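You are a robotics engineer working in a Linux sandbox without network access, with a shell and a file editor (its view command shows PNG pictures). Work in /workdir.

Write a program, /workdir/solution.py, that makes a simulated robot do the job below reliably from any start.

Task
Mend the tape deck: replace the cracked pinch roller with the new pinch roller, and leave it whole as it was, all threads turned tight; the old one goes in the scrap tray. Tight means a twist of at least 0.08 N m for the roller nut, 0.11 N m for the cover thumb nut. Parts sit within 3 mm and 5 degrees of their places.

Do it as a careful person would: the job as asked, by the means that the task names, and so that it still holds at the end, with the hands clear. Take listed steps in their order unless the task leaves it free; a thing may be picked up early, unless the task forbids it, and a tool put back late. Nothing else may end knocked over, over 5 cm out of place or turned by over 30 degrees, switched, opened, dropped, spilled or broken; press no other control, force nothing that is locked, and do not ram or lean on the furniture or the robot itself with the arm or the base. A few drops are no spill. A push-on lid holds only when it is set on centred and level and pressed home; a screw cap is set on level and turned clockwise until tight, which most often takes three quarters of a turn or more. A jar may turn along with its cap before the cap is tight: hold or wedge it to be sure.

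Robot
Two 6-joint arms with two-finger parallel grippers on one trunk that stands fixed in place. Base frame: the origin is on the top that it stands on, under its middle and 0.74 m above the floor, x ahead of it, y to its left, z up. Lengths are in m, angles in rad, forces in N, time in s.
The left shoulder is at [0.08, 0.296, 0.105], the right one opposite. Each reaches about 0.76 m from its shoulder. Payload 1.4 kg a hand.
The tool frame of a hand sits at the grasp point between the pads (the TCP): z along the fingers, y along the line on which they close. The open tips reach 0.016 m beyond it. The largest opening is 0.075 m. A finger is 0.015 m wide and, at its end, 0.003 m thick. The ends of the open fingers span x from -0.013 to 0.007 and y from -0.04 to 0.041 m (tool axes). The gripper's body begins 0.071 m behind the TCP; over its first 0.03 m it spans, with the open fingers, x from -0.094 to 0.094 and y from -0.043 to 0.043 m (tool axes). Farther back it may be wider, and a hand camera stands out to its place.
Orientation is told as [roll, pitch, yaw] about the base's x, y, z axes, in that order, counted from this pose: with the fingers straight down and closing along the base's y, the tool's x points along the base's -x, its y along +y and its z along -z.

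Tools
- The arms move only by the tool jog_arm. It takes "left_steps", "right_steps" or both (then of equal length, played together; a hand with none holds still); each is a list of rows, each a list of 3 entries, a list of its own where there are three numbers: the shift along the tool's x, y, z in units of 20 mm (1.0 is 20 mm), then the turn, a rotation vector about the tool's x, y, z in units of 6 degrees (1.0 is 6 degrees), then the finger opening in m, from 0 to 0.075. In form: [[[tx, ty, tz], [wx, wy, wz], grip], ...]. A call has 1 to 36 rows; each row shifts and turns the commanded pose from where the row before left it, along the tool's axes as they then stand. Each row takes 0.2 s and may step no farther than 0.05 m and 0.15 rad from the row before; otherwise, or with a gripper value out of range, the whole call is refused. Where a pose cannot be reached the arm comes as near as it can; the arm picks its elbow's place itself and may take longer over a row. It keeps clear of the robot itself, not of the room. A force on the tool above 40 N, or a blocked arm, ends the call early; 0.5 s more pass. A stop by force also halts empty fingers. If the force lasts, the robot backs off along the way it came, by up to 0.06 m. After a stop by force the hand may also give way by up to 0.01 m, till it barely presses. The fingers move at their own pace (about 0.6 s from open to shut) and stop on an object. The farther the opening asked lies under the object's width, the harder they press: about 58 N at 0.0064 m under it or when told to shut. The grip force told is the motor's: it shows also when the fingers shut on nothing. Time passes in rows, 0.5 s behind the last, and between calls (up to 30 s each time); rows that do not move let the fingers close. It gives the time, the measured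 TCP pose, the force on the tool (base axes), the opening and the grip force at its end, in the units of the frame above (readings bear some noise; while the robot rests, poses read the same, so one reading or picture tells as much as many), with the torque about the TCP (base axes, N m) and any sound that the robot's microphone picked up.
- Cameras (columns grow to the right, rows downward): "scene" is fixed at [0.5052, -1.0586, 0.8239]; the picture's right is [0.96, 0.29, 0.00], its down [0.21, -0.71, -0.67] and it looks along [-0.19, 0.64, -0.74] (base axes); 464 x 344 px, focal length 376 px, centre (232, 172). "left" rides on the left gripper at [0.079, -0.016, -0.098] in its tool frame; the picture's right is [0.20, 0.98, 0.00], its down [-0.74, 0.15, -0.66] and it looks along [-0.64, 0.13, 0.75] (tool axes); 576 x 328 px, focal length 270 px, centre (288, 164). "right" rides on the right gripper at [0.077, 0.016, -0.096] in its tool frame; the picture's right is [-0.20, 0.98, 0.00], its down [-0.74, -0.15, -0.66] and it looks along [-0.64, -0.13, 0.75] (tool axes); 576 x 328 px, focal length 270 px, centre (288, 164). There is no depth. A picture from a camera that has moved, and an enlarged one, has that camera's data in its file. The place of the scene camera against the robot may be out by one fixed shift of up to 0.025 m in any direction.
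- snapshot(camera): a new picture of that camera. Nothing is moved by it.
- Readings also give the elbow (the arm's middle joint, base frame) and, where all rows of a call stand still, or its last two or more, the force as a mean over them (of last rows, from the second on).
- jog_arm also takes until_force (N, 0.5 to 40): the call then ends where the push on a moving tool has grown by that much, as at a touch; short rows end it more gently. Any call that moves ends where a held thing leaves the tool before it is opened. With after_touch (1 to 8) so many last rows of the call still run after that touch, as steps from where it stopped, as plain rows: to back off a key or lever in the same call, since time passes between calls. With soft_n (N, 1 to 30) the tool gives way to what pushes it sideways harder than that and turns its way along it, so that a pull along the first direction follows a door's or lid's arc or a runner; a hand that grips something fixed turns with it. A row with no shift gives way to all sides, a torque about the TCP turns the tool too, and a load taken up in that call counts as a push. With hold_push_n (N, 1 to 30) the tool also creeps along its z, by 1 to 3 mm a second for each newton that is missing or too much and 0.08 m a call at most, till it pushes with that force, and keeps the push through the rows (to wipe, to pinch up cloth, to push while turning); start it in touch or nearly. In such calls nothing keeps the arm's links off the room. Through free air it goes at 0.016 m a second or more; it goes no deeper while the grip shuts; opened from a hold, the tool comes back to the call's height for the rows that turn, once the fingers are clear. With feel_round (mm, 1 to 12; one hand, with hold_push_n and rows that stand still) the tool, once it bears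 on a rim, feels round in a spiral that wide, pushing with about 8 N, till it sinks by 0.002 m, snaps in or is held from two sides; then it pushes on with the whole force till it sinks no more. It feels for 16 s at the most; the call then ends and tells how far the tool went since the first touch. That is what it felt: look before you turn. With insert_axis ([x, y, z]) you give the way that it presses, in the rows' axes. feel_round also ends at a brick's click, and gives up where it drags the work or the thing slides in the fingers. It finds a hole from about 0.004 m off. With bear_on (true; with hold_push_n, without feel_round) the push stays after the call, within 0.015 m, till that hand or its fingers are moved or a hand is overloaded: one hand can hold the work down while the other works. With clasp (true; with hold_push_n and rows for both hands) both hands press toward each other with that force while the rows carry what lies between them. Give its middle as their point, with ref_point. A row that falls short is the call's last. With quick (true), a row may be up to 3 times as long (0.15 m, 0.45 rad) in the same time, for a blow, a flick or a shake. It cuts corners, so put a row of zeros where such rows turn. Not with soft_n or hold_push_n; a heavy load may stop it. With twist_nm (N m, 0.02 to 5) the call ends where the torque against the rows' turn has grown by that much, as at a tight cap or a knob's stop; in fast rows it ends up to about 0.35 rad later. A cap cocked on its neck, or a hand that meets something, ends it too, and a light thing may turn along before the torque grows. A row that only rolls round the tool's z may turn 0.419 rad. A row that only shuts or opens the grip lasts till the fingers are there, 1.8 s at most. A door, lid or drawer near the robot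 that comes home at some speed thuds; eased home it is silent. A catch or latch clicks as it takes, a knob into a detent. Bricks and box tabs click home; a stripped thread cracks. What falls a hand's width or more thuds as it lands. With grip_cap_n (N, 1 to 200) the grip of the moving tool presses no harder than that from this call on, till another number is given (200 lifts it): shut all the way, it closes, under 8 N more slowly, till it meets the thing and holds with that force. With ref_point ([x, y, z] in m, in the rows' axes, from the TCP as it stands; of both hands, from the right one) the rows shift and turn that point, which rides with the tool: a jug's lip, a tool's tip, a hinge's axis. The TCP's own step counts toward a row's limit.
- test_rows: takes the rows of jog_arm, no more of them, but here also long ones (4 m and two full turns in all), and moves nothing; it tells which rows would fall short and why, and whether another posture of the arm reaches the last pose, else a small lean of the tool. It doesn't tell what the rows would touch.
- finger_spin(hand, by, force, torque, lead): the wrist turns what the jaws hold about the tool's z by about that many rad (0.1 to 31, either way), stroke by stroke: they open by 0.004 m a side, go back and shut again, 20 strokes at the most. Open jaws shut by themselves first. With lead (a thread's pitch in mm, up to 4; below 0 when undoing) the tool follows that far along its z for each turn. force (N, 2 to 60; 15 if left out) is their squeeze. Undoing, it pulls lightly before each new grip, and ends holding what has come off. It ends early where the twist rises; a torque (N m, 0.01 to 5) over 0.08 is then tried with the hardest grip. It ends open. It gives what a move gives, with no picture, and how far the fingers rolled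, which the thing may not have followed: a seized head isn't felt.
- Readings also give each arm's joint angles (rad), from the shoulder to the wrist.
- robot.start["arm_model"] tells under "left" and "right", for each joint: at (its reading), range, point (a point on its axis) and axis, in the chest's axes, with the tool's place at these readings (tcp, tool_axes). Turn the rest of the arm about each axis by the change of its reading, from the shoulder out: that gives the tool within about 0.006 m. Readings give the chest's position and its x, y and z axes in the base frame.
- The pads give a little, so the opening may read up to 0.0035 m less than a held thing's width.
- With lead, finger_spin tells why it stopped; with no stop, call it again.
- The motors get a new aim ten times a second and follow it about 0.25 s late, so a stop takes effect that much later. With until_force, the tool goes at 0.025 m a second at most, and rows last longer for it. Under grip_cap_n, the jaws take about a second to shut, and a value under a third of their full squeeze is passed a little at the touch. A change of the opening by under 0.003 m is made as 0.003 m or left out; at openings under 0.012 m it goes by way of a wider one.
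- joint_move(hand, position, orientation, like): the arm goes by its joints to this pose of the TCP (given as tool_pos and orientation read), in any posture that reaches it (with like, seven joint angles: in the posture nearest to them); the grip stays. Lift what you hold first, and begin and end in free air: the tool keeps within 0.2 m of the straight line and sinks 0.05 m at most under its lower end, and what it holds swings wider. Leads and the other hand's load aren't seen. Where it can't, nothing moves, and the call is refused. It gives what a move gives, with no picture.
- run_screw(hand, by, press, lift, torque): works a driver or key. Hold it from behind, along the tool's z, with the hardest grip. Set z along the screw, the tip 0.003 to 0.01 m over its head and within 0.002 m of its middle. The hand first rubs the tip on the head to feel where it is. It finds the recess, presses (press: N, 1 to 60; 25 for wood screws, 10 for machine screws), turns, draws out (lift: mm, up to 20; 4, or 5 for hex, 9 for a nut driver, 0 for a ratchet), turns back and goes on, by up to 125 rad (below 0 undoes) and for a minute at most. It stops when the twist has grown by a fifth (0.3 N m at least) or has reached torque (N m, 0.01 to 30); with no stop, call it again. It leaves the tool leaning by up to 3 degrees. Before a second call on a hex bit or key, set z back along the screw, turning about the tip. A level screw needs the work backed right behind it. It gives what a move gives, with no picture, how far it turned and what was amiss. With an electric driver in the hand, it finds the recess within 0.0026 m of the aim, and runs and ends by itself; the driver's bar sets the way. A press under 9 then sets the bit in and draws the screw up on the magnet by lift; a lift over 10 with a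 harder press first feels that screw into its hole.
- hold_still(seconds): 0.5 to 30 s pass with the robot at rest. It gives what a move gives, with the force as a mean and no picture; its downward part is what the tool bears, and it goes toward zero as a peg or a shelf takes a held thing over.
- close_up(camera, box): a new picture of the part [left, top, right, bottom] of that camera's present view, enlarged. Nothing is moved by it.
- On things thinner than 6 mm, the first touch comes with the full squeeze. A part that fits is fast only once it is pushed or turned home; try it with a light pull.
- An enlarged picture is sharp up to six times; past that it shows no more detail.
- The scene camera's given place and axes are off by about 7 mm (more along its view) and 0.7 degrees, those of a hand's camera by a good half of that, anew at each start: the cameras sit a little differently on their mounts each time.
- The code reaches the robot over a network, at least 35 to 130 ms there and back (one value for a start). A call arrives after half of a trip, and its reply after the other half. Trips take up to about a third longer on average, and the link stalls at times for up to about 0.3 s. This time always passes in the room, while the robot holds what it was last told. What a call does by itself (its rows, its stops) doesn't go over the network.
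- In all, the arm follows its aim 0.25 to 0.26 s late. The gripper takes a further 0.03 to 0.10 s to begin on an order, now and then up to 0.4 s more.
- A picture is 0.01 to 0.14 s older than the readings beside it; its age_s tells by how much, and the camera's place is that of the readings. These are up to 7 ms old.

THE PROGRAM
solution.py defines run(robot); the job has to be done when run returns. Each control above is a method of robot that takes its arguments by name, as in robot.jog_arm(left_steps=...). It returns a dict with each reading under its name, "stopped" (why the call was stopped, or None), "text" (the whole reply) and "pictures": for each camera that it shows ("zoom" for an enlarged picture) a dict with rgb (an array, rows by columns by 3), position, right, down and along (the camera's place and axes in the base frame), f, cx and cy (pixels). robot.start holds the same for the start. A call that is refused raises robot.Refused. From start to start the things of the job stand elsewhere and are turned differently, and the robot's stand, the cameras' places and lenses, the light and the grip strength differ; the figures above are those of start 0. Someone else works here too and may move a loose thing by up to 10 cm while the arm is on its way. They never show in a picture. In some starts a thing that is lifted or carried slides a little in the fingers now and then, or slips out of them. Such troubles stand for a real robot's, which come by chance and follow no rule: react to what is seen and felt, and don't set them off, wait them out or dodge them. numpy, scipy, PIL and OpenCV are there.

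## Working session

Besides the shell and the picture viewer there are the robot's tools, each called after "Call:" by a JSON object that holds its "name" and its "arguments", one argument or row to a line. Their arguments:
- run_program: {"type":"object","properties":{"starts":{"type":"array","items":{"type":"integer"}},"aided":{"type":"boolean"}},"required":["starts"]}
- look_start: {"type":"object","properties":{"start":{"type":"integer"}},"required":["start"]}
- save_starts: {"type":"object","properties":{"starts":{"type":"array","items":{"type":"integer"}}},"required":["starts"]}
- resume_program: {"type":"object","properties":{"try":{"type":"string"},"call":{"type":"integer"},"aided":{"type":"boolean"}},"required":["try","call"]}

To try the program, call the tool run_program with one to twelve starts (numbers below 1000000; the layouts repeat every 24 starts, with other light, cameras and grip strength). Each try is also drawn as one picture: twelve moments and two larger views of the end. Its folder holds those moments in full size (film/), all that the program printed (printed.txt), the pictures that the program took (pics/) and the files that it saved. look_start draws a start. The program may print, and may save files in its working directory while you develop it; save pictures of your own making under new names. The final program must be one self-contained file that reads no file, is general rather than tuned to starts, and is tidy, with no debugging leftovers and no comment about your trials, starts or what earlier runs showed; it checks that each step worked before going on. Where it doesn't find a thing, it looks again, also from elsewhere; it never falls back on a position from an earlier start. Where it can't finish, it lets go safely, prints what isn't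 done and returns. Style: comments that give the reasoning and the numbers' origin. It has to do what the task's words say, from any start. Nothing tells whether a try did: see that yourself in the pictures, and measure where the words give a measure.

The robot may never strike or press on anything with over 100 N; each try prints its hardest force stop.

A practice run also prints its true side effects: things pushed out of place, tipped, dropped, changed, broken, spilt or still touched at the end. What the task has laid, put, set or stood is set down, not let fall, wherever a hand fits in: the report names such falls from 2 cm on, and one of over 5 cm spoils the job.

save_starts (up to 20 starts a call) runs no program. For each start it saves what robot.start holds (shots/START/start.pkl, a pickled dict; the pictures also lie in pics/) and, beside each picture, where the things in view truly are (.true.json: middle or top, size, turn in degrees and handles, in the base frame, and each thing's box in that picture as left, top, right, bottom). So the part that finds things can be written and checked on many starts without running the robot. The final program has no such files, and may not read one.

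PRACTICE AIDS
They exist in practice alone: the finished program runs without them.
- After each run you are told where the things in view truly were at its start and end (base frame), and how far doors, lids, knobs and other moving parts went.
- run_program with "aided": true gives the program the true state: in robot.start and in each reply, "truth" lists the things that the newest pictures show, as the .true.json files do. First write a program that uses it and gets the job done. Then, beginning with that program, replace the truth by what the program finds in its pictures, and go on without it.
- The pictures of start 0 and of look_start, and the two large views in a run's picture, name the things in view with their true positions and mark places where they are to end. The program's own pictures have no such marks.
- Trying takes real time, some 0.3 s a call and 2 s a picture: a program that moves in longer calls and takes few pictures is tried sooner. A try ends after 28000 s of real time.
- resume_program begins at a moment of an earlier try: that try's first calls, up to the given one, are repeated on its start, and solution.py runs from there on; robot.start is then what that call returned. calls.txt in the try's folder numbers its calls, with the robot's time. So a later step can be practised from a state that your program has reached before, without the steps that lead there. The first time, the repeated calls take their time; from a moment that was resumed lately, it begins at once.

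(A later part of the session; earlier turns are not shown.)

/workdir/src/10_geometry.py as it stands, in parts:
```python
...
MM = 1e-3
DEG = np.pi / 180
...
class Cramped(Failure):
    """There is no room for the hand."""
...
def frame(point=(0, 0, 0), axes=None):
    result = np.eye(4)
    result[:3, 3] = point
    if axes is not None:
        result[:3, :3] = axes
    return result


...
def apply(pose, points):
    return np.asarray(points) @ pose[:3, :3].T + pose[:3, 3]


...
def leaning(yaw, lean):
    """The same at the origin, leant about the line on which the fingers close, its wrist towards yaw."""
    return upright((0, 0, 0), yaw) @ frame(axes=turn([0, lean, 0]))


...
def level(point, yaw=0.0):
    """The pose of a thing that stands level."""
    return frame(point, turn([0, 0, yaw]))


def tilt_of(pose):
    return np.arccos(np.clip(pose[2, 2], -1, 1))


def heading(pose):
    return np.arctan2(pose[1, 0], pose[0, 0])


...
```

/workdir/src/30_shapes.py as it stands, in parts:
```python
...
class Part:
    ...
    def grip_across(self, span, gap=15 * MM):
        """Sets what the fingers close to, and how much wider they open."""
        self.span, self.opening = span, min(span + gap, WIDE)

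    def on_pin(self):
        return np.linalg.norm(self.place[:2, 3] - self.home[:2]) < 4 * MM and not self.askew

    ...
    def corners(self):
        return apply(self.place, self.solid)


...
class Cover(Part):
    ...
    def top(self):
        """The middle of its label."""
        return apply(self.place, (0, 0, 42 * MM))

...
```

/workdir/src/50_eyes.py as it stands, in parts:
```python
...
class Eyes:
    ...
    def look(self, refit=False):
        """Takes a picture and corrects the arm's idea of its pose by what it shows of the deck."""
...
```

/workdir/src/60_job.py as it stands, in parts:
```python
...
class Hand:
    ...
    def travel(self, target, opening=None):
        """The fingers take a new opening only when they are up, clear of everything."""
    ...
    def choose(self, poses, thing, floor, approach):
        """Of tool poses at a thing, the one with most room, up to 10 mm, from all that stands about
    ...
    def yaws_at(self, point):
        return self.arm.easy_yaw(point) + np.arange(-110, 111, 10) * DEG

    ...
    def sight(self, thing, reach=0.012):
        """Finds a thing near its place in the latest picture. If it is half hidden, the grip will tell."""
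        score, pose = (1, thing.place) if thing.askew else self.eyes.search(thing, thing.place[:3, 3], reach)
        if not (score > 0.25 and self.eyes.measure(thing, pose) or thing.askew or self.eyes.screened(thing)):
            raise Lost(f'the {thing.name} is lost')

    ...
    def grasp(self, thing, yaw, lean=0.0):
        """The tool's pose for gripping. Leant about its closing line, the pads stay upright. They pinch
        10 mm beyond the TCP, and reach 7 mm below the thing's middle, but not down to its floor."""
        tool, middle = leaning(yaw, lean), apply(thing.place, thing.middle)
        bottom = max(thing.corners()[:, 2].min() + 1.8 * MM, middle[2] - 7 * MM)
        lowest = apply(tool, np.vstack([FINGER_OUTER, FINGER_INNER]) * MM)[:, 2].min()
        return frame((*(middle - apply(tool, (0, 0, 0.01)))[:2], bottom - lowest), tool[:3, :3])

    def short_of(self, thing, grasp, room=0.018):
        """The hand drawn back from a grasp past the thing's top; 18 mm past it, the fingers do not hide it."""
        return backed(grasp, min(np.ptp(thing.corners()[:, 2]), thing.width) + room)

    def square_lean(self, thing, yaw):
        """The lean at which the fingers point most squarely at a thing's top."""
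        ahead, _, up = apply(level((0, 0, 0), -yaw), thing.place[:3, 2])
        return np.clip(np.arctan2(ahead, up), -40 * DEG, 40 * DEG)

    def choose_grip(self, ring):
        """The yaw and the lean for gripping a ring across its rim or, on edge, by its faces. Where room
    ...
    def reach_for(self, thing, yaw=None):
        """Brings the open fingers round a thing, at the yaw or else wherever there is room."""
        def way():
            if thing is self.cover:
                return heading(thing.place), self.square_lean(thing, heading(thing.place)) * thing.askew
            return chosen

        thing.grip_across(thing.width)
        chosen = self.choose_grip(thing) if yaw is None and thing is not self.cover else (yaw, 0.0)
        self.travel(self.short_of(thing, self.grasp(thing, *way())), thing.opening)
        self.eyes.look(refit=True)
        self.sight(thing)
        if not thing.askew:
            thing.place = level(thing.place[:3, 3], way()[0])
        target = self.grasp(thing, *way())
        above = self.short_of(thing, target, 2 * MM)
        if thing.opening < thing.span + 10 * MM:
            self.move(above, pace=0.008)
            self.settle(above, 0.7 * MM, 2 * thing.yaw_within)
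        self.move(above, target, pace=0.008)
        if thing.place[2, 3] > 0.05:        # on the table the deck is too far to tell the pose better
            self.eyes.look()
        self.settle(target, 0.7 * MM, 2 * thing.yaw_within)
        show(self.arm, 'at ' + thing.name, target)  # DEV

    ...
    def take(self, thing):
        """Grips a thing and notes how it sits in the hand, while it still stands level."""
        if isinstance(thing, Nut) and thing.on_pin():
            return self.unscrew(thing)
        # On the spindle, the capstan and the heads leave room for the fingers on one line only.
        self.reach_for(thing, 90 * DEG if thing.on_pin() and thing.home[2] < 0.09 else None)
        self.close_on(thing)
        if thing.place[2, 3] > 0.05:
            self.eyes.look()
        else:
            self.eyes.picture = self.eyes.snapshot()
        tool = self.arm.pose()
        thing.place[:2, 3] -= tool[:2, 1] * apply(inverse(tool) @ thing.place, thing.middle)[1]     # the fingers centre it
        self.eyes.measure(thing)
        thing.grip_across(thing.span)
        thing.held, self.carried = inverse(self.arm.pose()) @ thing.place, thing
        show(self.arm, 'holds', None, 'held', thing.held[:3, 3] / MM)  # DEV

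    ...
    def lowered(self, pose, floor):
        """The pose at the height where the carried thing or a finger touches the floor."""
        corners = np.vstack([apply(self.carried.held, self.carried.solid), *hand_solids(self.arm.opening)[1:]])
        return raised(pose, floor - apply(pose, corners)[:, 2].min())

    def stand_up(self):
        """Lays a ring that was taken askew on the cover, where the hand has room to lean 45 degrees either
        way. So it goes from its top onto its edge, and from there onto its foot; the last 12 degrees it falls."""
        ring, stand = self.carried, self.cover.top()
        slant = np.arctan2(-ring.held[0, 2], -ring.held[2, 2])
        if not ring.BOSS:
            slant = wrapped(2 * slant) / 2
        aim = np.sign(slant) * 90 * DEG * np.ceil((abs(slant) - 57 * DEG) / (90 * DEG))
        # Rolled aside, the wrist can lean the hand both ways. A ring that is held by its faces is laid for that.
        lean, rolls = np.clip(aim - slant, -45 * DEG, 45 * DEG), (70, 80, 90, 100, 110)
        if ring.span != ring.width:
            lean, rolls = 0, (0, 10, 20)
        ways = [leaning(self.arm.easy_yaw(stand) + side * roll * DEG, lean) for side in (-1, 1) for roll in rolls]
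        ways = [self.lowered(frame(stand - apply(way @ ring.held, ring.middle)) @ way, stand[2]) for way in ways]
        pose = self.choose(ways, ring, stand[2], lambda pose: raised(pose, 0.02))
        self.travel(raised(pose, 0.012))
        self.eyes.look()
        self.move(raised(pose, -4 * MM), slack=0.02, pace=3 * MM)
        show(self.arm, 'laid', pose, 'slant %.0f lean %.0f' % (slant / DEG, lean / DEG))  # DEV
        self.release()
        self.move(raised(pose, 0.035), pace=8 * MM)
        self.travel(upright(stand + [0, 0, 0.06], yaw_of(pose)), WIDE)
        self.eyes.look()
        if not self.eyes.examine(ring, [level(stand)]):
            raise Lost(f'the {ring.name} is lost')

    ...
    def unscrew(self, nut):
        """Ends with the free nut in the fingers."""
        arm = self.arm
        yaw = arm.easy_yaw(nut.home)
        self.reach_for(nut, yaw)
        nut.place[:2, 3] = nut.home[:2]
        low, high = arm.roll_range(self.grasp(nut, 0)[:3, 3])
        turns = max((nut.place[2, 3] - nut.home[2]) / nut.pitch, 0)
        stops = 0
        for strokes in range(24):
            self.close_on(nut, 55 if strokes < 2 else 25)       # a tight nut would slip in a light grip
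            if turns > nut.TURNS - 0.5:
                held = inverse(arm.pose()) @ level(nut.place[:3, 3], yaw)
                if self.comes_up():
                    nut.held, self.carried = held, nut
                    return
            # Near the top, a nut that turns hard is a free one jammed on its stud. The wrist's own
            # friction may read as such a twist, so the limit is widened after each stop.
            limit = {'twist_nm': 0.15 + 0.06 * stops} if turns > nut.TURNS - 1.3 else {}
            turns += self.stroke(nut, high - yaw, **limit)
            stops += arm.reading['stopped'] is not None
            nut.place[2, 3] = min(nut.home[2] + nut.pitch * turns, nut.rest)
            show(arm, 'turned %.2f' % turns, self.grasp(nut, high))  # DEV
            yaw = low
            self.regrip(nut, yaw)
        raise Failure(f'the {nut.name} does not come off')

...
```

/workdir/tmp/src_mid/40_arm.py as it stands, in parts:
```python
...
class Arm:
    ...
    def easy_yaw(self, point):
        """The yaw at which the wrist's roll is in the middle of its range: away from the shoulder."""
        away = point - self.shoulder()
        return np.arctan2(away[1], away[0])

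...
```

```bash
cd /workdir && cp -r src tmp/src_029 && python3 - <<'EOF'
import re
p='src/60_job.py'
s=open(p).read()
a=s.index("    def square_lean(self, thing, yaw):")
b=s.index("        above = self.short_of(thing, target, 2 * MM)")
new='''    def choose_grip(self, thing):
        """The yaw and the lean for gripping a thing."""
        thing.grip_across(thing.width)
        if thing is self.cover:
            ahead, _, up = apply(level((0, 0, 0), -heading(thing.place)), thing.place[:3, 2])
            return heading(thing.place), np.arctan2(ahead, up) * thing.askew
        if not thing.on_pin():
            return self.find_room(thing)
        # Below the roller nut, the capstan and the heads leave room for the fingers on one line only.
        return self.arm.easy_yaw(thing.home) if isinstance(thing, Nut) else 90 * DEG, 0.0

    def find_room(self, ring):
        """The same for a loose ring: across its rim or, on edge, by its faces. Where room is short, the
        fingers open less. To be stood up, a ring that lies over on the cover is taken from its top's side."""
        middle, axis = apply(ring.place, ring.middle), ring.place[:2, 2]
        yaws = self.yaws_at(middle)
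        share = np.abs(axis[1] * np.cos(yaws) - axis[0] * np.sin(yaws))     # of its axis along the closing line
        rim, faces = yaws[share < np.sin(12 * DEG)], yaws[share > np.cos(15 * DEG)]
        leans = np.array([0, 15, -15, 30, -30, -40]) * DEG
        sets = [(span, gap, list(product(some, leans)))
                for gap in (15 * MM, 7 * MM) for span, some in ((ring.width, rim), (ring.height, faces))]
        if tilt_of(ring.place) > 45 * DEG and np.linalg.norm(middle - self.cover.top()) < 0.03:
            sets.insert(0, (ring.width, 15 * MM, [way for way in product(rim, (40 * DEG, -40 * DEG))
                                                  if not ring.BOSS or leaning(*way)[:2, 2] @ axis < 0.3]))
        for span, gap, ways in sets:
            ring.grip_across(span, gap)
            poses = [self.grasp(ring, *way) for way in ways]
            with suppress(Cramped):
                best = self.choose(poses, ring, ring.corners()[:, 2].min(), lambda pose: self.short_of(ring, pose))
                return next(way for way, pose in zip(ways, poses) if pose is best)
        raise Cramped(f'the hand has no room at the {ring.name}')

    def reach_for(self, thing):
        """Brings the open fingers round a thing."""
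        yaw, lean = self.choose_grip(thing)
        self.travel(self.short_of(thing, self.grasp(thing, yaw, lean)), thing.opening)
        self.eyes.look(refit=True)
        self.sight(thing)
        if thing is self.cover:
            yaw, lean = self.choose_grip(thing)
        if not thing.askew:
            thing.place = level(thing.place[:3, 3], yaw)
        target = self.grasp(thing, yaw, lean)
'''
s=s[:a]+new+s[b:]
s=s.replace('''        # On the spindle, the capstan and the heads leave room for the fingers on one line only.
        self.reach_for(thing, 90 * DEG if thing.on_pin() and thing.home[2] < 0.09 else None)
''','''        self.reach_for(thing)
''')
s=s.replace('''        yaw = arm.easy_yaw(nut.home)
        self.reach_for(nut, yaw)
''','''        self.reach_for(nut)
        yaw = arm.easy_yaw(nut.home)
''')
a=s.index("        # Rolled aside, the wrist can lean the hand both ways.")
b=s.index("        ways = [self.lowered(frame(stand - apply(way @ ring.held")
new='''        lean = np.clip(aim - slant, -45 * DEG, 45 * DEG) * (ring.span == ring.width)
        # The hand leans farthest with its wrist to the left of the arm. Where it need not lean now,
        # the ring's top is turned that way for the next grip.
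        pointer = (0, 0, -1) if abs(lean) > 20 * DEG else ring.held[:3, 2]
        left = level((0, 0, 0), self.arm.easy_yaw(stand) + 105 * DEG)[:3, 0]
        ways = sorted((leaning(yaw, lean) for yaw in self.yaws_at(stand)), key=lambda way: -apply(way, pointer) @ left)[:3]
'''
s=s[:a]+new+s[b:]
open(p,'w').write(s)
EOF
sed -n '/def stand_up/,/def set_down/p' src/60_job.py; cat tmp/t36.py; cat tmp/lib.py; cat tmp/t37.sh
```

```text
    def stand_up(self):
        """Lays a ring that was taken askew on the cover, where the hand has room to lean 45 degrees either
        way. So it goes from its top onto its edge, and from there onto its foot; the last 12 degrees it falls."""
        ring, stand = self.carried, self.cover.top()
        slant = np.arctan2(-ring.held[0, 2], -ring.held[2, 2])
        if not ring.BOSS:
            slant = wrapped(2 * slant) / 2
        aim = np.sign(slant) * 90 * DEG * np.ceil((abs(slant) - 57 * DEG) / (90 * DEG))
        lean = np.clip(aim - slant, -45 * DEG, 45 * DEG) * (ring.span == ring.width)
        # The hand leans farthest with its wrist to the left of the arm. Where it need not lean now,
        # the ring's top is turned that way for the next grip.
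        pointer = (0, 0, -1) if abs(lean) > 20 * DEG else ring.held[:3, 2]
        left = level((0, 0, 0), self.arm.easy_yaw(stand) + 105 * DEG)[:3, 0]
        ways = sorted((leaning(yaw, lean) for yaw in self.yaws_at(stand)), key=lambda way: -apply(way, pointer) @ left)[:3]
        ways = [self.lowered(frame(stand - apply(way @ ring.held, ring.middle)) @ way, stand[2]) for way in ways]
        pose = self.choose(ways, ring, stand[2], lambda pose: raised(pose, 0.02))
        self.travel(raised(pose, 0.012))
        self.eyes.look()
        self.move(raised(pose, -4 * MM), slack=0.02, pace=3 * MM)
        show(self.arm, 'laid', pose, 'slant %.0f lean %.0f' % (slant / DEG, lean / DEG))  # DEV
        self.release()
        self.move(raised(pose, 0.035), pace=8 * MM)
        self.travel(upright(stand + [0, 0, 0.06], yaw_of(pose)), WIDE)
        self.eyes.look()
        if not self.eyes.examine(ring, [level(stand)]):
            raise Lost(f'the {ring.name} is lost')

    def set_down(self):
__name__='x';exec(open('/workdir/tmp/t34.py').read())
import re
keep=[]
def log(*a): keep.append(a)
for st in map(int,sys.argv[2:]):
    run=f'{sys.argv[1]}_start{st}';job=loadstate(run+'/s2');ring=job.left_nut;E=job.hand.eyes;L=load(run);T=open(f'runs/{run}/trace.txt').read()
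    calls={}
    for m in re.finditer(r'\[(\d+) \d+s\]   fit left thumb nut (\S+) \S+ \[([^\]]*)\].*tilt',T): calls.setdefault(int(m[1]),[]).append(np.array(m[3].split(),float))
    for i in list(calls)[:22 if st==1 else 60]:
        if L[i][0]!="close_up" or len(calls[i])<5: continue
        (view,p,tv,op),=views(L,[i]);t0=time.time();E.view=lambda:view;E.enlarge=lambda *a:p;job.hand.arm.opening=op;keep.clear()
        z=np.median([c[2] for c in calls[i]]);h=0 if z<40 else .0685 if z<100 else .111
        c=np.r_[np.mean(calls[i],0)[:2]*MM,h]
        ok=E.examine(ring,[level(c)])
        sh=sorted((float(k[2].split()[0]) for k in keep if 'fit' in k[0] and k[-1]),reverse=True)
        old=re.search(r'\[%d \d+s\]   EXAMINED left thumb nut (.*)'%i,T)
        print(st,i,(c/MM).round(),'%.1fs'%(time.time()-t0),sh[:2],*(keep[-1][2:] if ok else ()),'| old',old and old[1])
import glob,pickle,sys,time,os
for f in sorted(glob.glob('/workdir/src/[0-6]*.py')): exec(compile(open(f).read(),f,'exec'))
np.set_printoptions(precision=2, suppress=True, linewidth=200)
def log(*a): print(*a)
def show(*a): pass
class Unpick(pickle.Unpickler):
    def persistent_load(s,p): return None if p=='robot' else globals()[p]
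def loadstate(f): return Unpick(open('/workdir/runs/'+f+'.pkl','rb')).load()[0]
def load(run): return pickle.load(open(f'/workdir/runs/{run}/log.pkl','rb'))
def views(L,idx):
    out=[]
    for i in idx:
        n,k,r=L[i];P,tv,op=r['state'];out.append((tv@inverse(P),Picture(list(r['pictures'].values())[0]),tv,op))
    return out
def multi(x0,make,pics,reaches=(10,6,4,3),least=6):
    x=np.array(x0,float)
    for reach in reaches:
        obs=[]
        for view,p,tv,op in pics:
            s=make(x,inverse(view)[:3,3]);ok=p.shows(view,s[:,:3],p.mask(tv,hand_solids(op)))
            if ok.sum()<3:continue
            px,nr=p.normals(view,s);o,c=p.edges(px,nr,s[:,9],reach);ok&=c>least
            obs.append((view,p,ok,(px+o[:,None]*nr)[ok],nr[ok],inverse(view)[:3,3]))
        f=lambda x:np.concatenate([((p.project(v,make(x,e)[ok,:3])-g)*n).sum(1) for v,p,ok,g,n,e in obs])
        r=least_squares(f,x,loss='cauchy',f_scale=reach/4);x=r.x
    return x,round(np.median(np.abs(r.fun)),2),len(r.fun)
def overlay(pics,shapes,name,cols=3,fx=1.0):
    ims=[]
    for view,p,tv,op in pics:
        im=cv2.resize((255*(p.rgb[...,::-1]/255)**.6).astype(np.uint8),None,fx=fx,fy=fx,interpolation=cv2.INTER_CUBIC)
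        for s in shapes:
            for u in (p.project(view,s[:,:3])+.5)*fx-.5:cv2.circle(im,tuple(np.round(u).astype(int).tolist()),1,(0,255,0),-1)
        ims.append(cv2.resize(im,(int(576*fx),int(328*fx))))
    while len(ims)%cols: ims.append(0*ims[0])
    cv2.imwrite(name,np.vstack([np.hstack(ims[i:i+cols]) for i in range(0,len(ims),cols)]))
def plot(name,grid,ylim,w=500,h=130):
    """grid[r][c]=(title,[(x,y,colour)],vlines)"""
    rows=[]
    for row in grid:
        ims=[]
        for title,series,vl in row:
            im=np.full((h,w,3),255,np.uint8);xs=np.concatenate([np.asarray(s[0],float) for s in series]);x0,x1=xs.min(),xs.max()+1e-9
            X=lambda x:int(5+(x-x0)/(x1-x0)*(w-10));Y=lambda y:int(h/2-np.clip(y/ylim,-1,1)*(h/2-2))
            for y in (-.5,0,.5): cv2.line(im,(0,Y(y*ylim)),(w,Y(y*ylim)),(200,200,200) if y else (120,120,120))
            for x in vl: cv2.line(im,(X(x),0),(X(x),h),(0,0,255))
            for xs,ys,col in series:
                for x,y in zip(xs,ys): cv2.circle(im,(X(x),Y(y)),2,col,-1)
            cv2.putText(im,title,(3,12),0,.4,(0,0,0));cv2.rectangle(im,(0,0),(w-1,h-1),(0,0,0));ims.append(im)
        rows.append(np.hstack(ims))
    cv2.imwrite(name,np.vstack(rows))
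def commands(L):
    K=Kinematics(L[0][2]);P=read_pose(L[0][2]);q=np.array(L[0][2]['right_joint angles'])[K.JOINTS];out={}
    for i,(n,k,r) in enumerate(L):
        if n=='jog_arm':
            qs=[]
            for s,w,g in k['right_steps']:
                P=P@frame(np.array(s)*0.02,turn(np.array(w)*6*DEG));q=K.solve(P,q,K.low,K.high);qs.append(q)
            rough=np.array(r['right_joint angles'])[K.JOINTS];m=K.solve(read_pose(r),rough,rough-.02,rough+.02)
            if r['stopped'] or 'short by' in r['text']: P=read_pose(r);q=m
            out[i]=(np.array(qs),m)
    return out
# t37.sh run starts... : drop summary
r=$1; shift
for s in "$@"; do echo == $s; grep -E "DROP|RECOVERED|FAILED|^<run_path>|^[A-Za-z]*Error" runs/${r}_start$s/trace.txt | sed -E "s/<run_path>\.//; s/\('[a-z ]*', //g; s/\.0//g" | cut -c1-150 | uniq -c | sed -E 's/^ *1 //'; done
```

```bash
cd /workdir && ls runs | tail -30; grep -n "DROP\|RECOVERED\|FAILED\|laid\|EXAMINED\|chose\|STATE" runs/029_start12/trace.txt | cut -c1-220 | tail -70
```

```text
026_start47
026_start55
026_start60
026_start61
026_start66
026_start70
027_start72
027_start73
027_start74
027_start75
027_start76
027_start77
027_start78
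027_start80
027_start82
027_start86
027_start87
027_start94
028_start0
028_start1
028_start2
028_start3
029_start10
029_start12
029_start4
029_start5
029_start6
029_start7
029_start8
029_start9
418:[424 721s]   EXAMINED roller nut askew [  0.3 129.8 122.2] tilt 91
419:[425 721s] chose room 10 lean 0 roll -70
429:[436 733s] chose room 10 lean 1 roll 70
431:[441 742s] laid err [-1.1 -0.  -1.3] yaw 117.5 tilt [0.6 0.2] F -0.1 0.3 2.3 M 0.04 -0.02 -0.05 w 23.8 23.7 slant 91 lean -1
447:[447 748s]   EXAMINED roller nut askew [  0.9 134.2 119.7] tilt 91
448:[448 748s] chose room 10 lean 0 roll 50
458:[459 756s] chose room 10 lean 1 roll 70
460:[464 763s] laid err [-0.  -0.2 -1.6] yaw 117.2 tilt [1.3 0.4] F 0.7 1.1 2.6 M 0.0 -0.03 -0.02 w 23.8 25.7 slant 91 lean -1
476:[470 769s]   EXAMINED roller nut askew [  1.4 133.9 120.2] tilt 90
477:[471 769s] chose room 10 lean 0 roll 70
487:[482 778s] chose room 10 lean 0 roll 70
489:[486 783s] laid err [ 0.4  0.2 -1.7] yaw 117.3 tilt [ 0.4 -0.1] F 0.0 0.7 2.0 M 0.02 0.02 0.01 w 23.8 25.4 slant 90 lean -0
505:[492 788s]   EXAMINED roller nut askew [  1.6 134.6 120.2] tilt 90
506:[493 788s] chose room 10 lean 0 roll 70
516:[504 798s] chose room 10 lean 0 roll 70
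518:[508 803s] laid err [-0.1  0.8 -1.8] yaw 117.1 tilt [0.3 0. ] F 1.2 0.5 3.1 M -0.03 -0.01 0.01 w 23.8 24.3 slant 90 lean -0
534:[514 808s]   EXAMINED roller nut askew [  1.2 135.  120.1] tilt 90
535:[515 808s] chose room 10 lean 0 roll 70
544:[525 816s] chose room 10 lean 0 roll 70
546:[529 821s] laid err [-1.3 -0.2 -1.6] yaw 117.3 tilt [ 0.1 -0.1] F 1.4 0.2 3.8 M 0.02 -0.01 0.01 w 23.8 25.7 slant 90 lean -0
562:[535 827s]   EXAMINED roller nut askew [  0.2 133.6 120.3] tilt 90
563:[536 827s] chose room 10 lean 0 roll 70
575:[549 838s] chose room 10 lean 0 roll 70
577:[553 843s] laid err [-1.  -0.5 -1.7] yaw 117.2 tilt [ 0.2 -0.2] F 0.8 0.6 2.5 M 0.0 0.01 0.0 w 23.8 23.4 slant 90 lean -0
593:[559 849s]   EXAMINED roller nut askew [  1.  132.9 120.3] tilt 90
594:[560 849s] chose room 10 lean 0 roll 70
604:[571 857s] chose room 10 lean 0 roll 70
606:[575 863s] laid err [-1.  -0.7 -1.2] yaw 117.1 tilt [ 0.4 -0.2] F -1.3 0.0 0.7 M 0.0 0.03 0.0 w 23.8 23.4 slant 90 lean -0
622:[581 868s]   EXAMINED roller nut askew [ -0.2 133.6 120.1] tilt 90
623:[582 868s] chose room 10 lean 0 roll 70
632:[592 876s] chose room 10 lean 0 roll 70
634:[596 881s] laid err [-0.3  0.6 -1.4] yaw 117.2 tilt [ 0.5 -0.1] F -0.2 0.7 2.0 M 0.01 0.0 -0.01 w 23.4 25.6 slant 90 lean -0
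650:[602 887s]   EXAMINED roller nut askew [  1.4 134.8 120.1] tilt 90
651:[603 887s] chose room 10 lean 0 roll 70
660:[613 895s] chose room 10 lean 0 roll 70
662:[617 900s] laid err [-0.1 -0.4 -1.7] yaw 117.1 tilt [ 0.2 -0.3] F 0.5 -0.2 1.7 M 0.01 -0.01 0.02 w 23.4 21.2 slant 90 lean 0
678:[623 906s]   EXAMINED roller nut askew [  1.4 133.6 120.1] tilt 90
679:[624 906s] chose room 10 lean 0 roll 70
689:[635 914s] chose room 10 lean 0 roll 70
691:[639 920s] laid err [-0.4 -0.1 -1.3] yaw 117.3 tilt [ 0.5 -0.4] F 1.0 -0.2 2.7 M 0.0 -0.03 0.03 w 23.4 25.7 slant 90 lean -0
707:[645 925s]   EXAMINED roller nut askew [  0.6 134.6 120.2] tilt 90
708:[646 925s] chose room 10 lean 0 roll 70
716:[655 932s] chose room 10 lean 0 roll 70
718:[659 938s] laid err [-0.1 -0.1 -1.1] yaw 117.1 tilt [ 0.6 -0. ] F 0.6 -0.6 2.7 M 0.01 0.03 0.01 w 23.8 25.4 slant 90 lean -0
734:[665 943s]   EXAMINED roller nut askew [  1.6 133.9 120.2] tilt 90
735:[666 943s] chose room 10 lean 0 roll 70
743:[675 950s] chose room 10 lean 1 roll 70
745:[679 955s] laid err [-0.1  0.1 -1.6] yaw 117.2 tilt [0.8 0.1] F 0.7 0.8 2.6 M -0.01 0.02 -0.04 w 23.4 25.4 slant 91 lean -1
761:[685 961s]   EXAMINED roller nut askew [  1.1 134.2 120.3] tilt 90
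762:[686 961s] chose room 10 lean 0 roll 70
771:[696 969s] chose room 10 lean 1 roll 70
773:[700 974s] laid err [-0.9 -0.9 -1.7] yaw 117.2 tilt [ 0.6 -0. ] F 0.7 1.7 1.1 M -0.01 0.01 -0.01 w 23.4 24.8 slant 91 lean -1
789:[706 980s]   EXAMINED roller nut askew [  0.3 133.  120.1] tilt 90
790:[707 980s] chose room 10 lean 0 roll 70
799:[717 987s] chose room 10 lean 0 roll 70
801:[721 992s] laid err [-0.  -0.9 -1.4] yaw 117.3 tilt [ 0.2 -0.3] F 0.0 -0.3 3.5 M 0.0 -0.03 -0.01 w 23.8 25.5 slant 90 lean -0
817:[727 998s]   EXAMINED roller nut askew [  1.1 133.1 120.1] tilt 90
818:[728 1001s] FAILED roller nut               ~~~~~~~~^^^^^^^
828:[732 1002s] chose room 10 lean 0 roll 70
839:[745 1019s] FAILED spacer    ~~~~~~~~^^^^^^^^^^^^^^^^^^^^^^^^^^^^^^^^^^^^^^^^^
864:[763 1042s] chose room 10 lean 21 roll -112
872:[772 1057s] STATE s7 real 1963
881:[778 1066s] chose room 10 lean 0 roll 0
888:[790 1086s] DROP new roller at [ 3.1 -1. ] lean -5 LIES [('new pinch ro', [-19.0, -20.0, 84.0], 90)]
941:[801 1115s]   EXAMINED new roller askew [-4.  -1.9 81. ] tilt 90
942:[802 1115s] chose room 4 lean 15 roll -40
954:[817 1145s] chose room 10 lean 16 roll 70
956:[822 1155s] laid err [-0.   0.4 -1.8] yaw 117.3 tilt [14.7  7.4] F 0.4 -0.6 0.4 M -0.02 -0.02 -0.02 w 32.8 24.3 slant -74 lean -16
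1207:[930 1710s] FAILED new roller  self.hand.set_down,
1221:[935 1720s] FAILED head cover e 1860, in drop
```

```bash
cd /workdir && sed -n '815,872p' runs/029_start12/trace.txt | cut -c1-230; cat tmp/t5.py | head -30
```

```text
[727 998s]   fit roller nut 0.43 71/83 [ -0.6 131.8 124.4] d [-0.2 -0.4 -1. ] [7.5 6.7 2.2] tilt 145
[727 998s]   fit roller nut 0.47 80/83 [  0.8 135.7 120.7] d [-0.1  0.5 -0.5] [ 8.  10.5 -0.1] tilt 167
[727 998s]   EXAMINED roller nut askew [  1.1 133.1 120.1] tilt 90
[728 1001s] FAILED roller nut               ~~~~~~~~^^^^^^^
  File "solution.py", line 1748, in park
    self.hand.shift(part, self.hand.set_down,
    ~~~~~~~~~~~~~~~^^^^^^^^^^^^^^^^^^^^^^^^^^
                    lambda: np.linalg.norm(part.place[:3, 3] - part.berth) < 0.015 and not part.askew)
                    ^^^^^^^^^^^^^^^^^^^^^^^^^^^^^^^^^^^^^^^^^^^^^^^^^^^^^^^^^^^^^^^^^^^^^^^^^^^^^^^^^^
  File "solution.py", line 1604, in shift
    raise Failure(trouble)
<run_path>.Failure: the roller nut does not stay in its place
 [('roller nut', [-14.0, 113.0, 121.0], 90)]
[732 1002s] chose room 10 lean 0 roll 70
[735 1007s]   look 0.96 106 [-1.3  0.1  0. ] [0.2 0.1 0.2]
[735 1007s]   search spacer 0.86 [123.4  73.5  75.2]
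[736 1007s]   fit spacer 1.00 79/79 [122.8  74.   68.4] d [-0.7  0.5 -0. ] [-0.  0. -0.] 
[738 1010s]   look 0.92 87 [-0.1  0.6  0.3] [-0.1 -0.  -0. ]
[739 1011s]     pulse [-0.9 -1.2 -1.8 -0.2] [ 4.9  5.6  3.1 -0. ] [ 5.6  4.2 -0.4  1.6] [1.51, 2.37, 1.45, 1.5]
[739 1011s] at spacer err [-0.1  0.7 -0.4] yaw 99.1 tilt [-0.1  0.2] F 0.1 0.0 -1.0 M 0.04 -0.02 0.0 w 35.6 0.0
[741 1013s]   look 0.96 93 [ 0.3 -0.4 -0.4] [ 0.  -0.1  0. ]
[742 1013s]   fit spacer 0.97 59/79 [122.9  74.1  68.4] d [-0.1  0.1 -0. ] [-0. -0. -0.] 
[742 1013s] holds p [122.9  74.7  85.7] yaw 99.1 tilt [-0.1  0. ] F -0.6 -0.2 0.2 M 0.03 0.0 -0.02 w 19.4 25.5 held [ 0.5  0.1 17.4]
[744 1017s]    !! jog_arm {'stopped': 'stopped in row 5 (right hand): the held thing left the tool; the commanded pose is now the measured one'}
[745 1019s] FAILED spacer    ~~~~~~~~^^^^^^^^^^^^^^^^^^^^^^^^^^^^^^^^^^^^^^^^^
  File "solution.py", line 1189, in travel
    self.move(*across, **({'pace': 0.015, 'spin': 0.13} if self.carried is self.cover else {}))
    ~~~~~~~~~^^^^^^^^^^^^^^^^^^^^^^^^^^^^^^^^^^^^^^^^^^^^^^^^^^^^^^^^^^^^^^^^^^^^^^^^^^^^^^^^^^
  File "solution.py", line 1145, in move
    self.check_hold()
    ~~~~~~~~~~~~~~~^^
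  File "solution.py", line 1164, in check_hold
    raise Lost(f'the {thing.name} is lost')
<run_path>.Lost: the spacer is lost
 [('nylon spacer', [98.0, 63.0, 73.0], 180)]
[746 1020s] ===== 7 put the cracked roller in the scrap tray
[751 1027s]   look 0.91 84 [ 1.5 -1.8 -0. ] [-0.2  0.  -0.4]
[751 1027s]   tray 1.87 [302.5 135.3  14. ] 150
[752 1031s] MISS err [4.  5.  1.1] yaw 90.2 tilt [ 1.4 -2.5] F 0.1 0.7 0.0 M -0.01 0.01 -0.01 w 47.5 0.0
[754 1033s]   look 0.94 219 [-0.8  2.2  0.4] [ 0.4 -0.1  0.3]
[754 1033s]   search cracked roller 0.68 [19.8 -4.9 86.5]
[755 1033s]   fit cracked roller 0.94 113/120 [20.  -4.  73.4] d [ 0.2  0.9 -0.1] [-0.   0.   0.1] 
[757 1035s]   look 0.92 138 [-0.1 -0.1 -0.2] [-0.1 -0.1  0. ]
[758 1036s]     pulse [ 0.7 -0.2  0.9 -0.1] [-3.3 -1.8  3.1 -0. ] [-5.  -1.5  2.3  1.6] [1.47, 2.38, 1.48, 1.5]
[758 1036s] at cracked roller err [-0.2  0.1  0.4] yaw 90.0 tilt [ 0.1 -0.5] F 0.4 -0.4 -0.4 M 0.01 0.03 0.01 w 47.5 0.0
[760 1038s]   look 0.92 145 [-0.  -0.5  0.2] [ 0.1  0.  -0.1]
[761 1038s]   fit cracked roller 0.72 70/120 [19.6 -3.9 73.4] d [-0.1  0.   0. ] [-0. -0.  0.] 
[761 1038s] holds p [19.6 -3.8 92. ] yaw 90.1 tilt [ 0.1 -0.4] F 0.1 -1.2 0.5 M 0.02 0.04 -0.03 w 31.0 26.1 held [ 0.2  0.2 18.6]
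[762 1042s] slid p [ 20.2  -3.9 128.3] yaw 90.1 tilt [ 0.2 -0.7] F -0.3 -0.2 -0.7 M 0.0 -0.01 0.0 w 31.0 25.8 [ 0.6 -0.1  1.7]
[763 1042s] chose room 10 lean 21 roll -112
[766 1051s] MISS err [-3.  -0.7 -7. ] yaw -86.8 tilt [  9.5 -21.4] F 0.6 -0.4 -0.8 M 0.03 0.02 -0.03 w 31.0 26.0
[767 1051s]   tray 1.20 [302.5 132.3  14. ] 150
[768 1054s] MISS err [0.2 0.5 7.1] yaw -86.7 tilt [  8.5 -19.6] F -2.1 -0.4 0.6 M -0.01 0.03 0.02 w 31.0 25.7
[768 1054s] in tray err [0.2 0.5 2.1] yaw -86.7 tilt [  8.5 -19.6] F -2.1 -0.4 0.6 M -0.01 0.03 0.02 w 31.0 25.7
[770 1057s] MISS err [0.2 0.5 7.2] yaw -86.3 tilt [  9.8 -22.6] F 2.0 -0.7 0.4 M -0.03 0.05 -0.01 w 47.2 0.0
[771 1057s]   search cracked roller 0.70 [296.  132.2  17. ]
[772 1057s]   fit cracked roller 0.75 90/120 [296.3 133.5   7. ] d [0.3 1.3 3. ] [ 0. -0.  0.] 
[772 1057s] STATE s7 real 1963
exec(open('/workdir/tmp/lib.py').read())
# print whenever a thing's true pose changes
run=sys.argv[1];L=load(run);last={}
keys=sys.argv[2].split(',')
for i,(n,k,r) in enumerate(L):
    for t in r.get('truth',[]) or []:
        if 'centre' in t and any(x in t['name'] for x in keys):
            v=np.r_[np.array(t['centre'])*1e3,t['yaw'],t['tilt']]
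            if t['name'] not in last or np.abs(v-last[t['name']]).max()>2.5:
                print(i,n,'%.0f'%r.get('time',0),t['name'],v);last[t['name']]=v
```

```bash
cd /workdir && python3 tmp/t5.py 029_start12 "head cover,spacer,tape deck,deck" | cut -c1-150 | tail -50; grep -n "look" runs/029_start12/trace.txt | awk -F'look' '{print $1,$2}' | sed -n '100,175p' | cut -c1-100 | awk 'NR%4==0'
```

```text
0 start 0 head cover [ 298. -380.   90.  -45.    0.]
0 start 0 tape deck [ 361. -318.   62.  -45.    0.]
182 jog_arm 362 head cover [ 298. -379.  166.  -45.    5.]
183 jog_arm 366 head cover [ 385. -287.  162.   45.    6.]
184 jog_arm 368 head cover [ 393. -284.  101.   45.    0.]
186 jog_arm 371 head cover [ 394. -287.   89.   45.    0.]
192 snapshot 0 nylon spacer [ 310. -397.   90.  -45.    0.]
271 jog_arm 541 nylon spacer [ 310. -397.  113.  -45.    1.]
274 jog_arm 543 nylon spacer [ 311. -398.  140.  -45.    2.]
275 jog_arm 545 nylon spacer [ 430. -414.  138.  -46.    8.]
276 jog_arm 548 nylon spacer [ 436. -415.   81.  -46.    1.]
279 jog_arm 550 nylon spacer [ 438. -415.   72.  -46.    1.]
418 jog_arm 715 head cover [ 397. -289.   89.   45.    0.]
743 jog_arm 1015 nylon spacer [ 439. -418.  144.  -46.   10.]
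744 jog_arm 1017 nylon spacer [ 437. -404.   72.   61.  180.]
894 jog_arm 1525 head cover [ 403. -298.   89.   43.    0.]
719:[664 943s]     0.94 144 [ 0.9 -0.7 -0.1] [-0.   0.1 -0.2]
744:[678 953s]     0.98 156 [-0.1 -0.3  0.3] [ 0.1 -0.  -0.2]
768:[694 969s]     0.95 136 [ 0.  -0.1 -0.1] [-0.1 -0.  -0.1]
793:[712 984s]     0.98 127 [ 0.1  1.1 -0. ] [0.1 0.1 0.3]
829:[735 1007s]     0.96 106 [-1.3  0.1  0. ] [0.2 0.1 0.2]
854:[754 1033s]     0.94 219 [-0.8  2.2  0.4] [ 0.4 -0.1  0.3]
882:[781 1072s]     1.00 8 [ 0.  -0.7 -1.5] [-0.1 -0.1  0. ]
943:[805 1137s]     0.97 152 [ 0.1 -1.4 -0.5] [-0.2 -0.9 -0.2]
957:[827 1161s]     0.97 149 [-0.4 -0.2 -0.1] [ 0.2  0.1 -0.4]
1021:[842 1204s]     0.90 146 [-1.4  0.8  0. ] [-0.2  0.3  0.3]
1045:[854 1278s]     0.94 273 [-0.3  0.8  0.3] [0.5 0.3 0.3]
1069:[866 1354s]     0.93 156 [-0.4 -0.2  0.1] [ 0.  -0.1  0.2]
1094:[878 1427s]     0.90 113 [-0.7  0.2 -1.6] [-0.5  0.2 -0. ]
1118:[892 1509s]     0.89 124 [ 0.4 -1.  -1.1] [-0.  -0.5 -0.1]
1144:[904 1574s]     0.88 149 [-0.2  1.6 -0.2] [ 0.1 -0.1 -0.1]
1183:[919 1641s]     1.00 60 [-1.2 -1.7  1.2] [-0.2 -0.2 -0.2]
1218:[934 1717s]     0.91 133 [-0.2  2.2  0.1] [-0.2  0.1  0.1]
```

```bash
cd /workdir && cat > dev/final.sh <<'EOF'
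#!/bin/bash
cd /workdir; cat src/[0-6]*.py | grep -v '# DEV$' > solution.py; python3 -m py_compile solution.py && echo final built
EOF
chmod +x dev/final.sh; cat src/[0-6]*.py | grep -v '# DEV$' | awk 'length>120{print FILENAME":"NR": "length": "$0}' | cut -c1-200; python3 -m pyflakes --version 2>&1 | head -1; python3 -m pycodestyle --version 2>&1 | head -1
```

```text
-:390: 121:         score, place = self.best(lambda _: self.scores(self.edge_maps, points, weights - weights.mean(0)), (0,), allowed)
-:505: 126:                 height = (self.width * np.sin(tilt) + self.height * abs(np.cos(tilt))) / 2 + self.BOSS * MM * np.cos(tilt) / 2
-:979: 126:             fits = [self.fit(thing, self.tool_view, nudged(thing.held, np.array([0, 0, slide, 0, pivot, 0])), spread, picture)
-:1052: 124:             taller = [solid for solid in (DECK_SOLID, *KNOBS, *self.solids(but=ring)) if solid[:, 2].max() > floor + 3 * MM]
-:1056: 127:                     patch = self.rummage(ring, self.picture, hidden, level((*(middle + step), height)), 0.015, 1 * MM, allowed)
-:1085: 125:         if not (even and (self.gauge(thing, thing.pin_heights()) if thing.overhangs_pin(pose) else abs(z - floor) < 5 * MM)):
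-:1407: 123:         thing.place[:2, 3] -= tool[:2, 1] * apply(inverse(tool) @ thing.place, thing.middle)[1]     # the fingers centre it
-:1464: 123:         ways = sorted((leaning(yaw, lean) for yaw in self.yaws_at(stand)), key=lambda way: -apply(way, pointer) @ left)[:3]
-:1540: 126:             ways = [self.lowered(arm.reached(upright(point + [0, 0, 0.025], yaw)), TRAY_FLOOR) for yaw in self.yaws_at(point)]
python3.13: No module named pyflakes
python3.13: No module named pycodestyle
```

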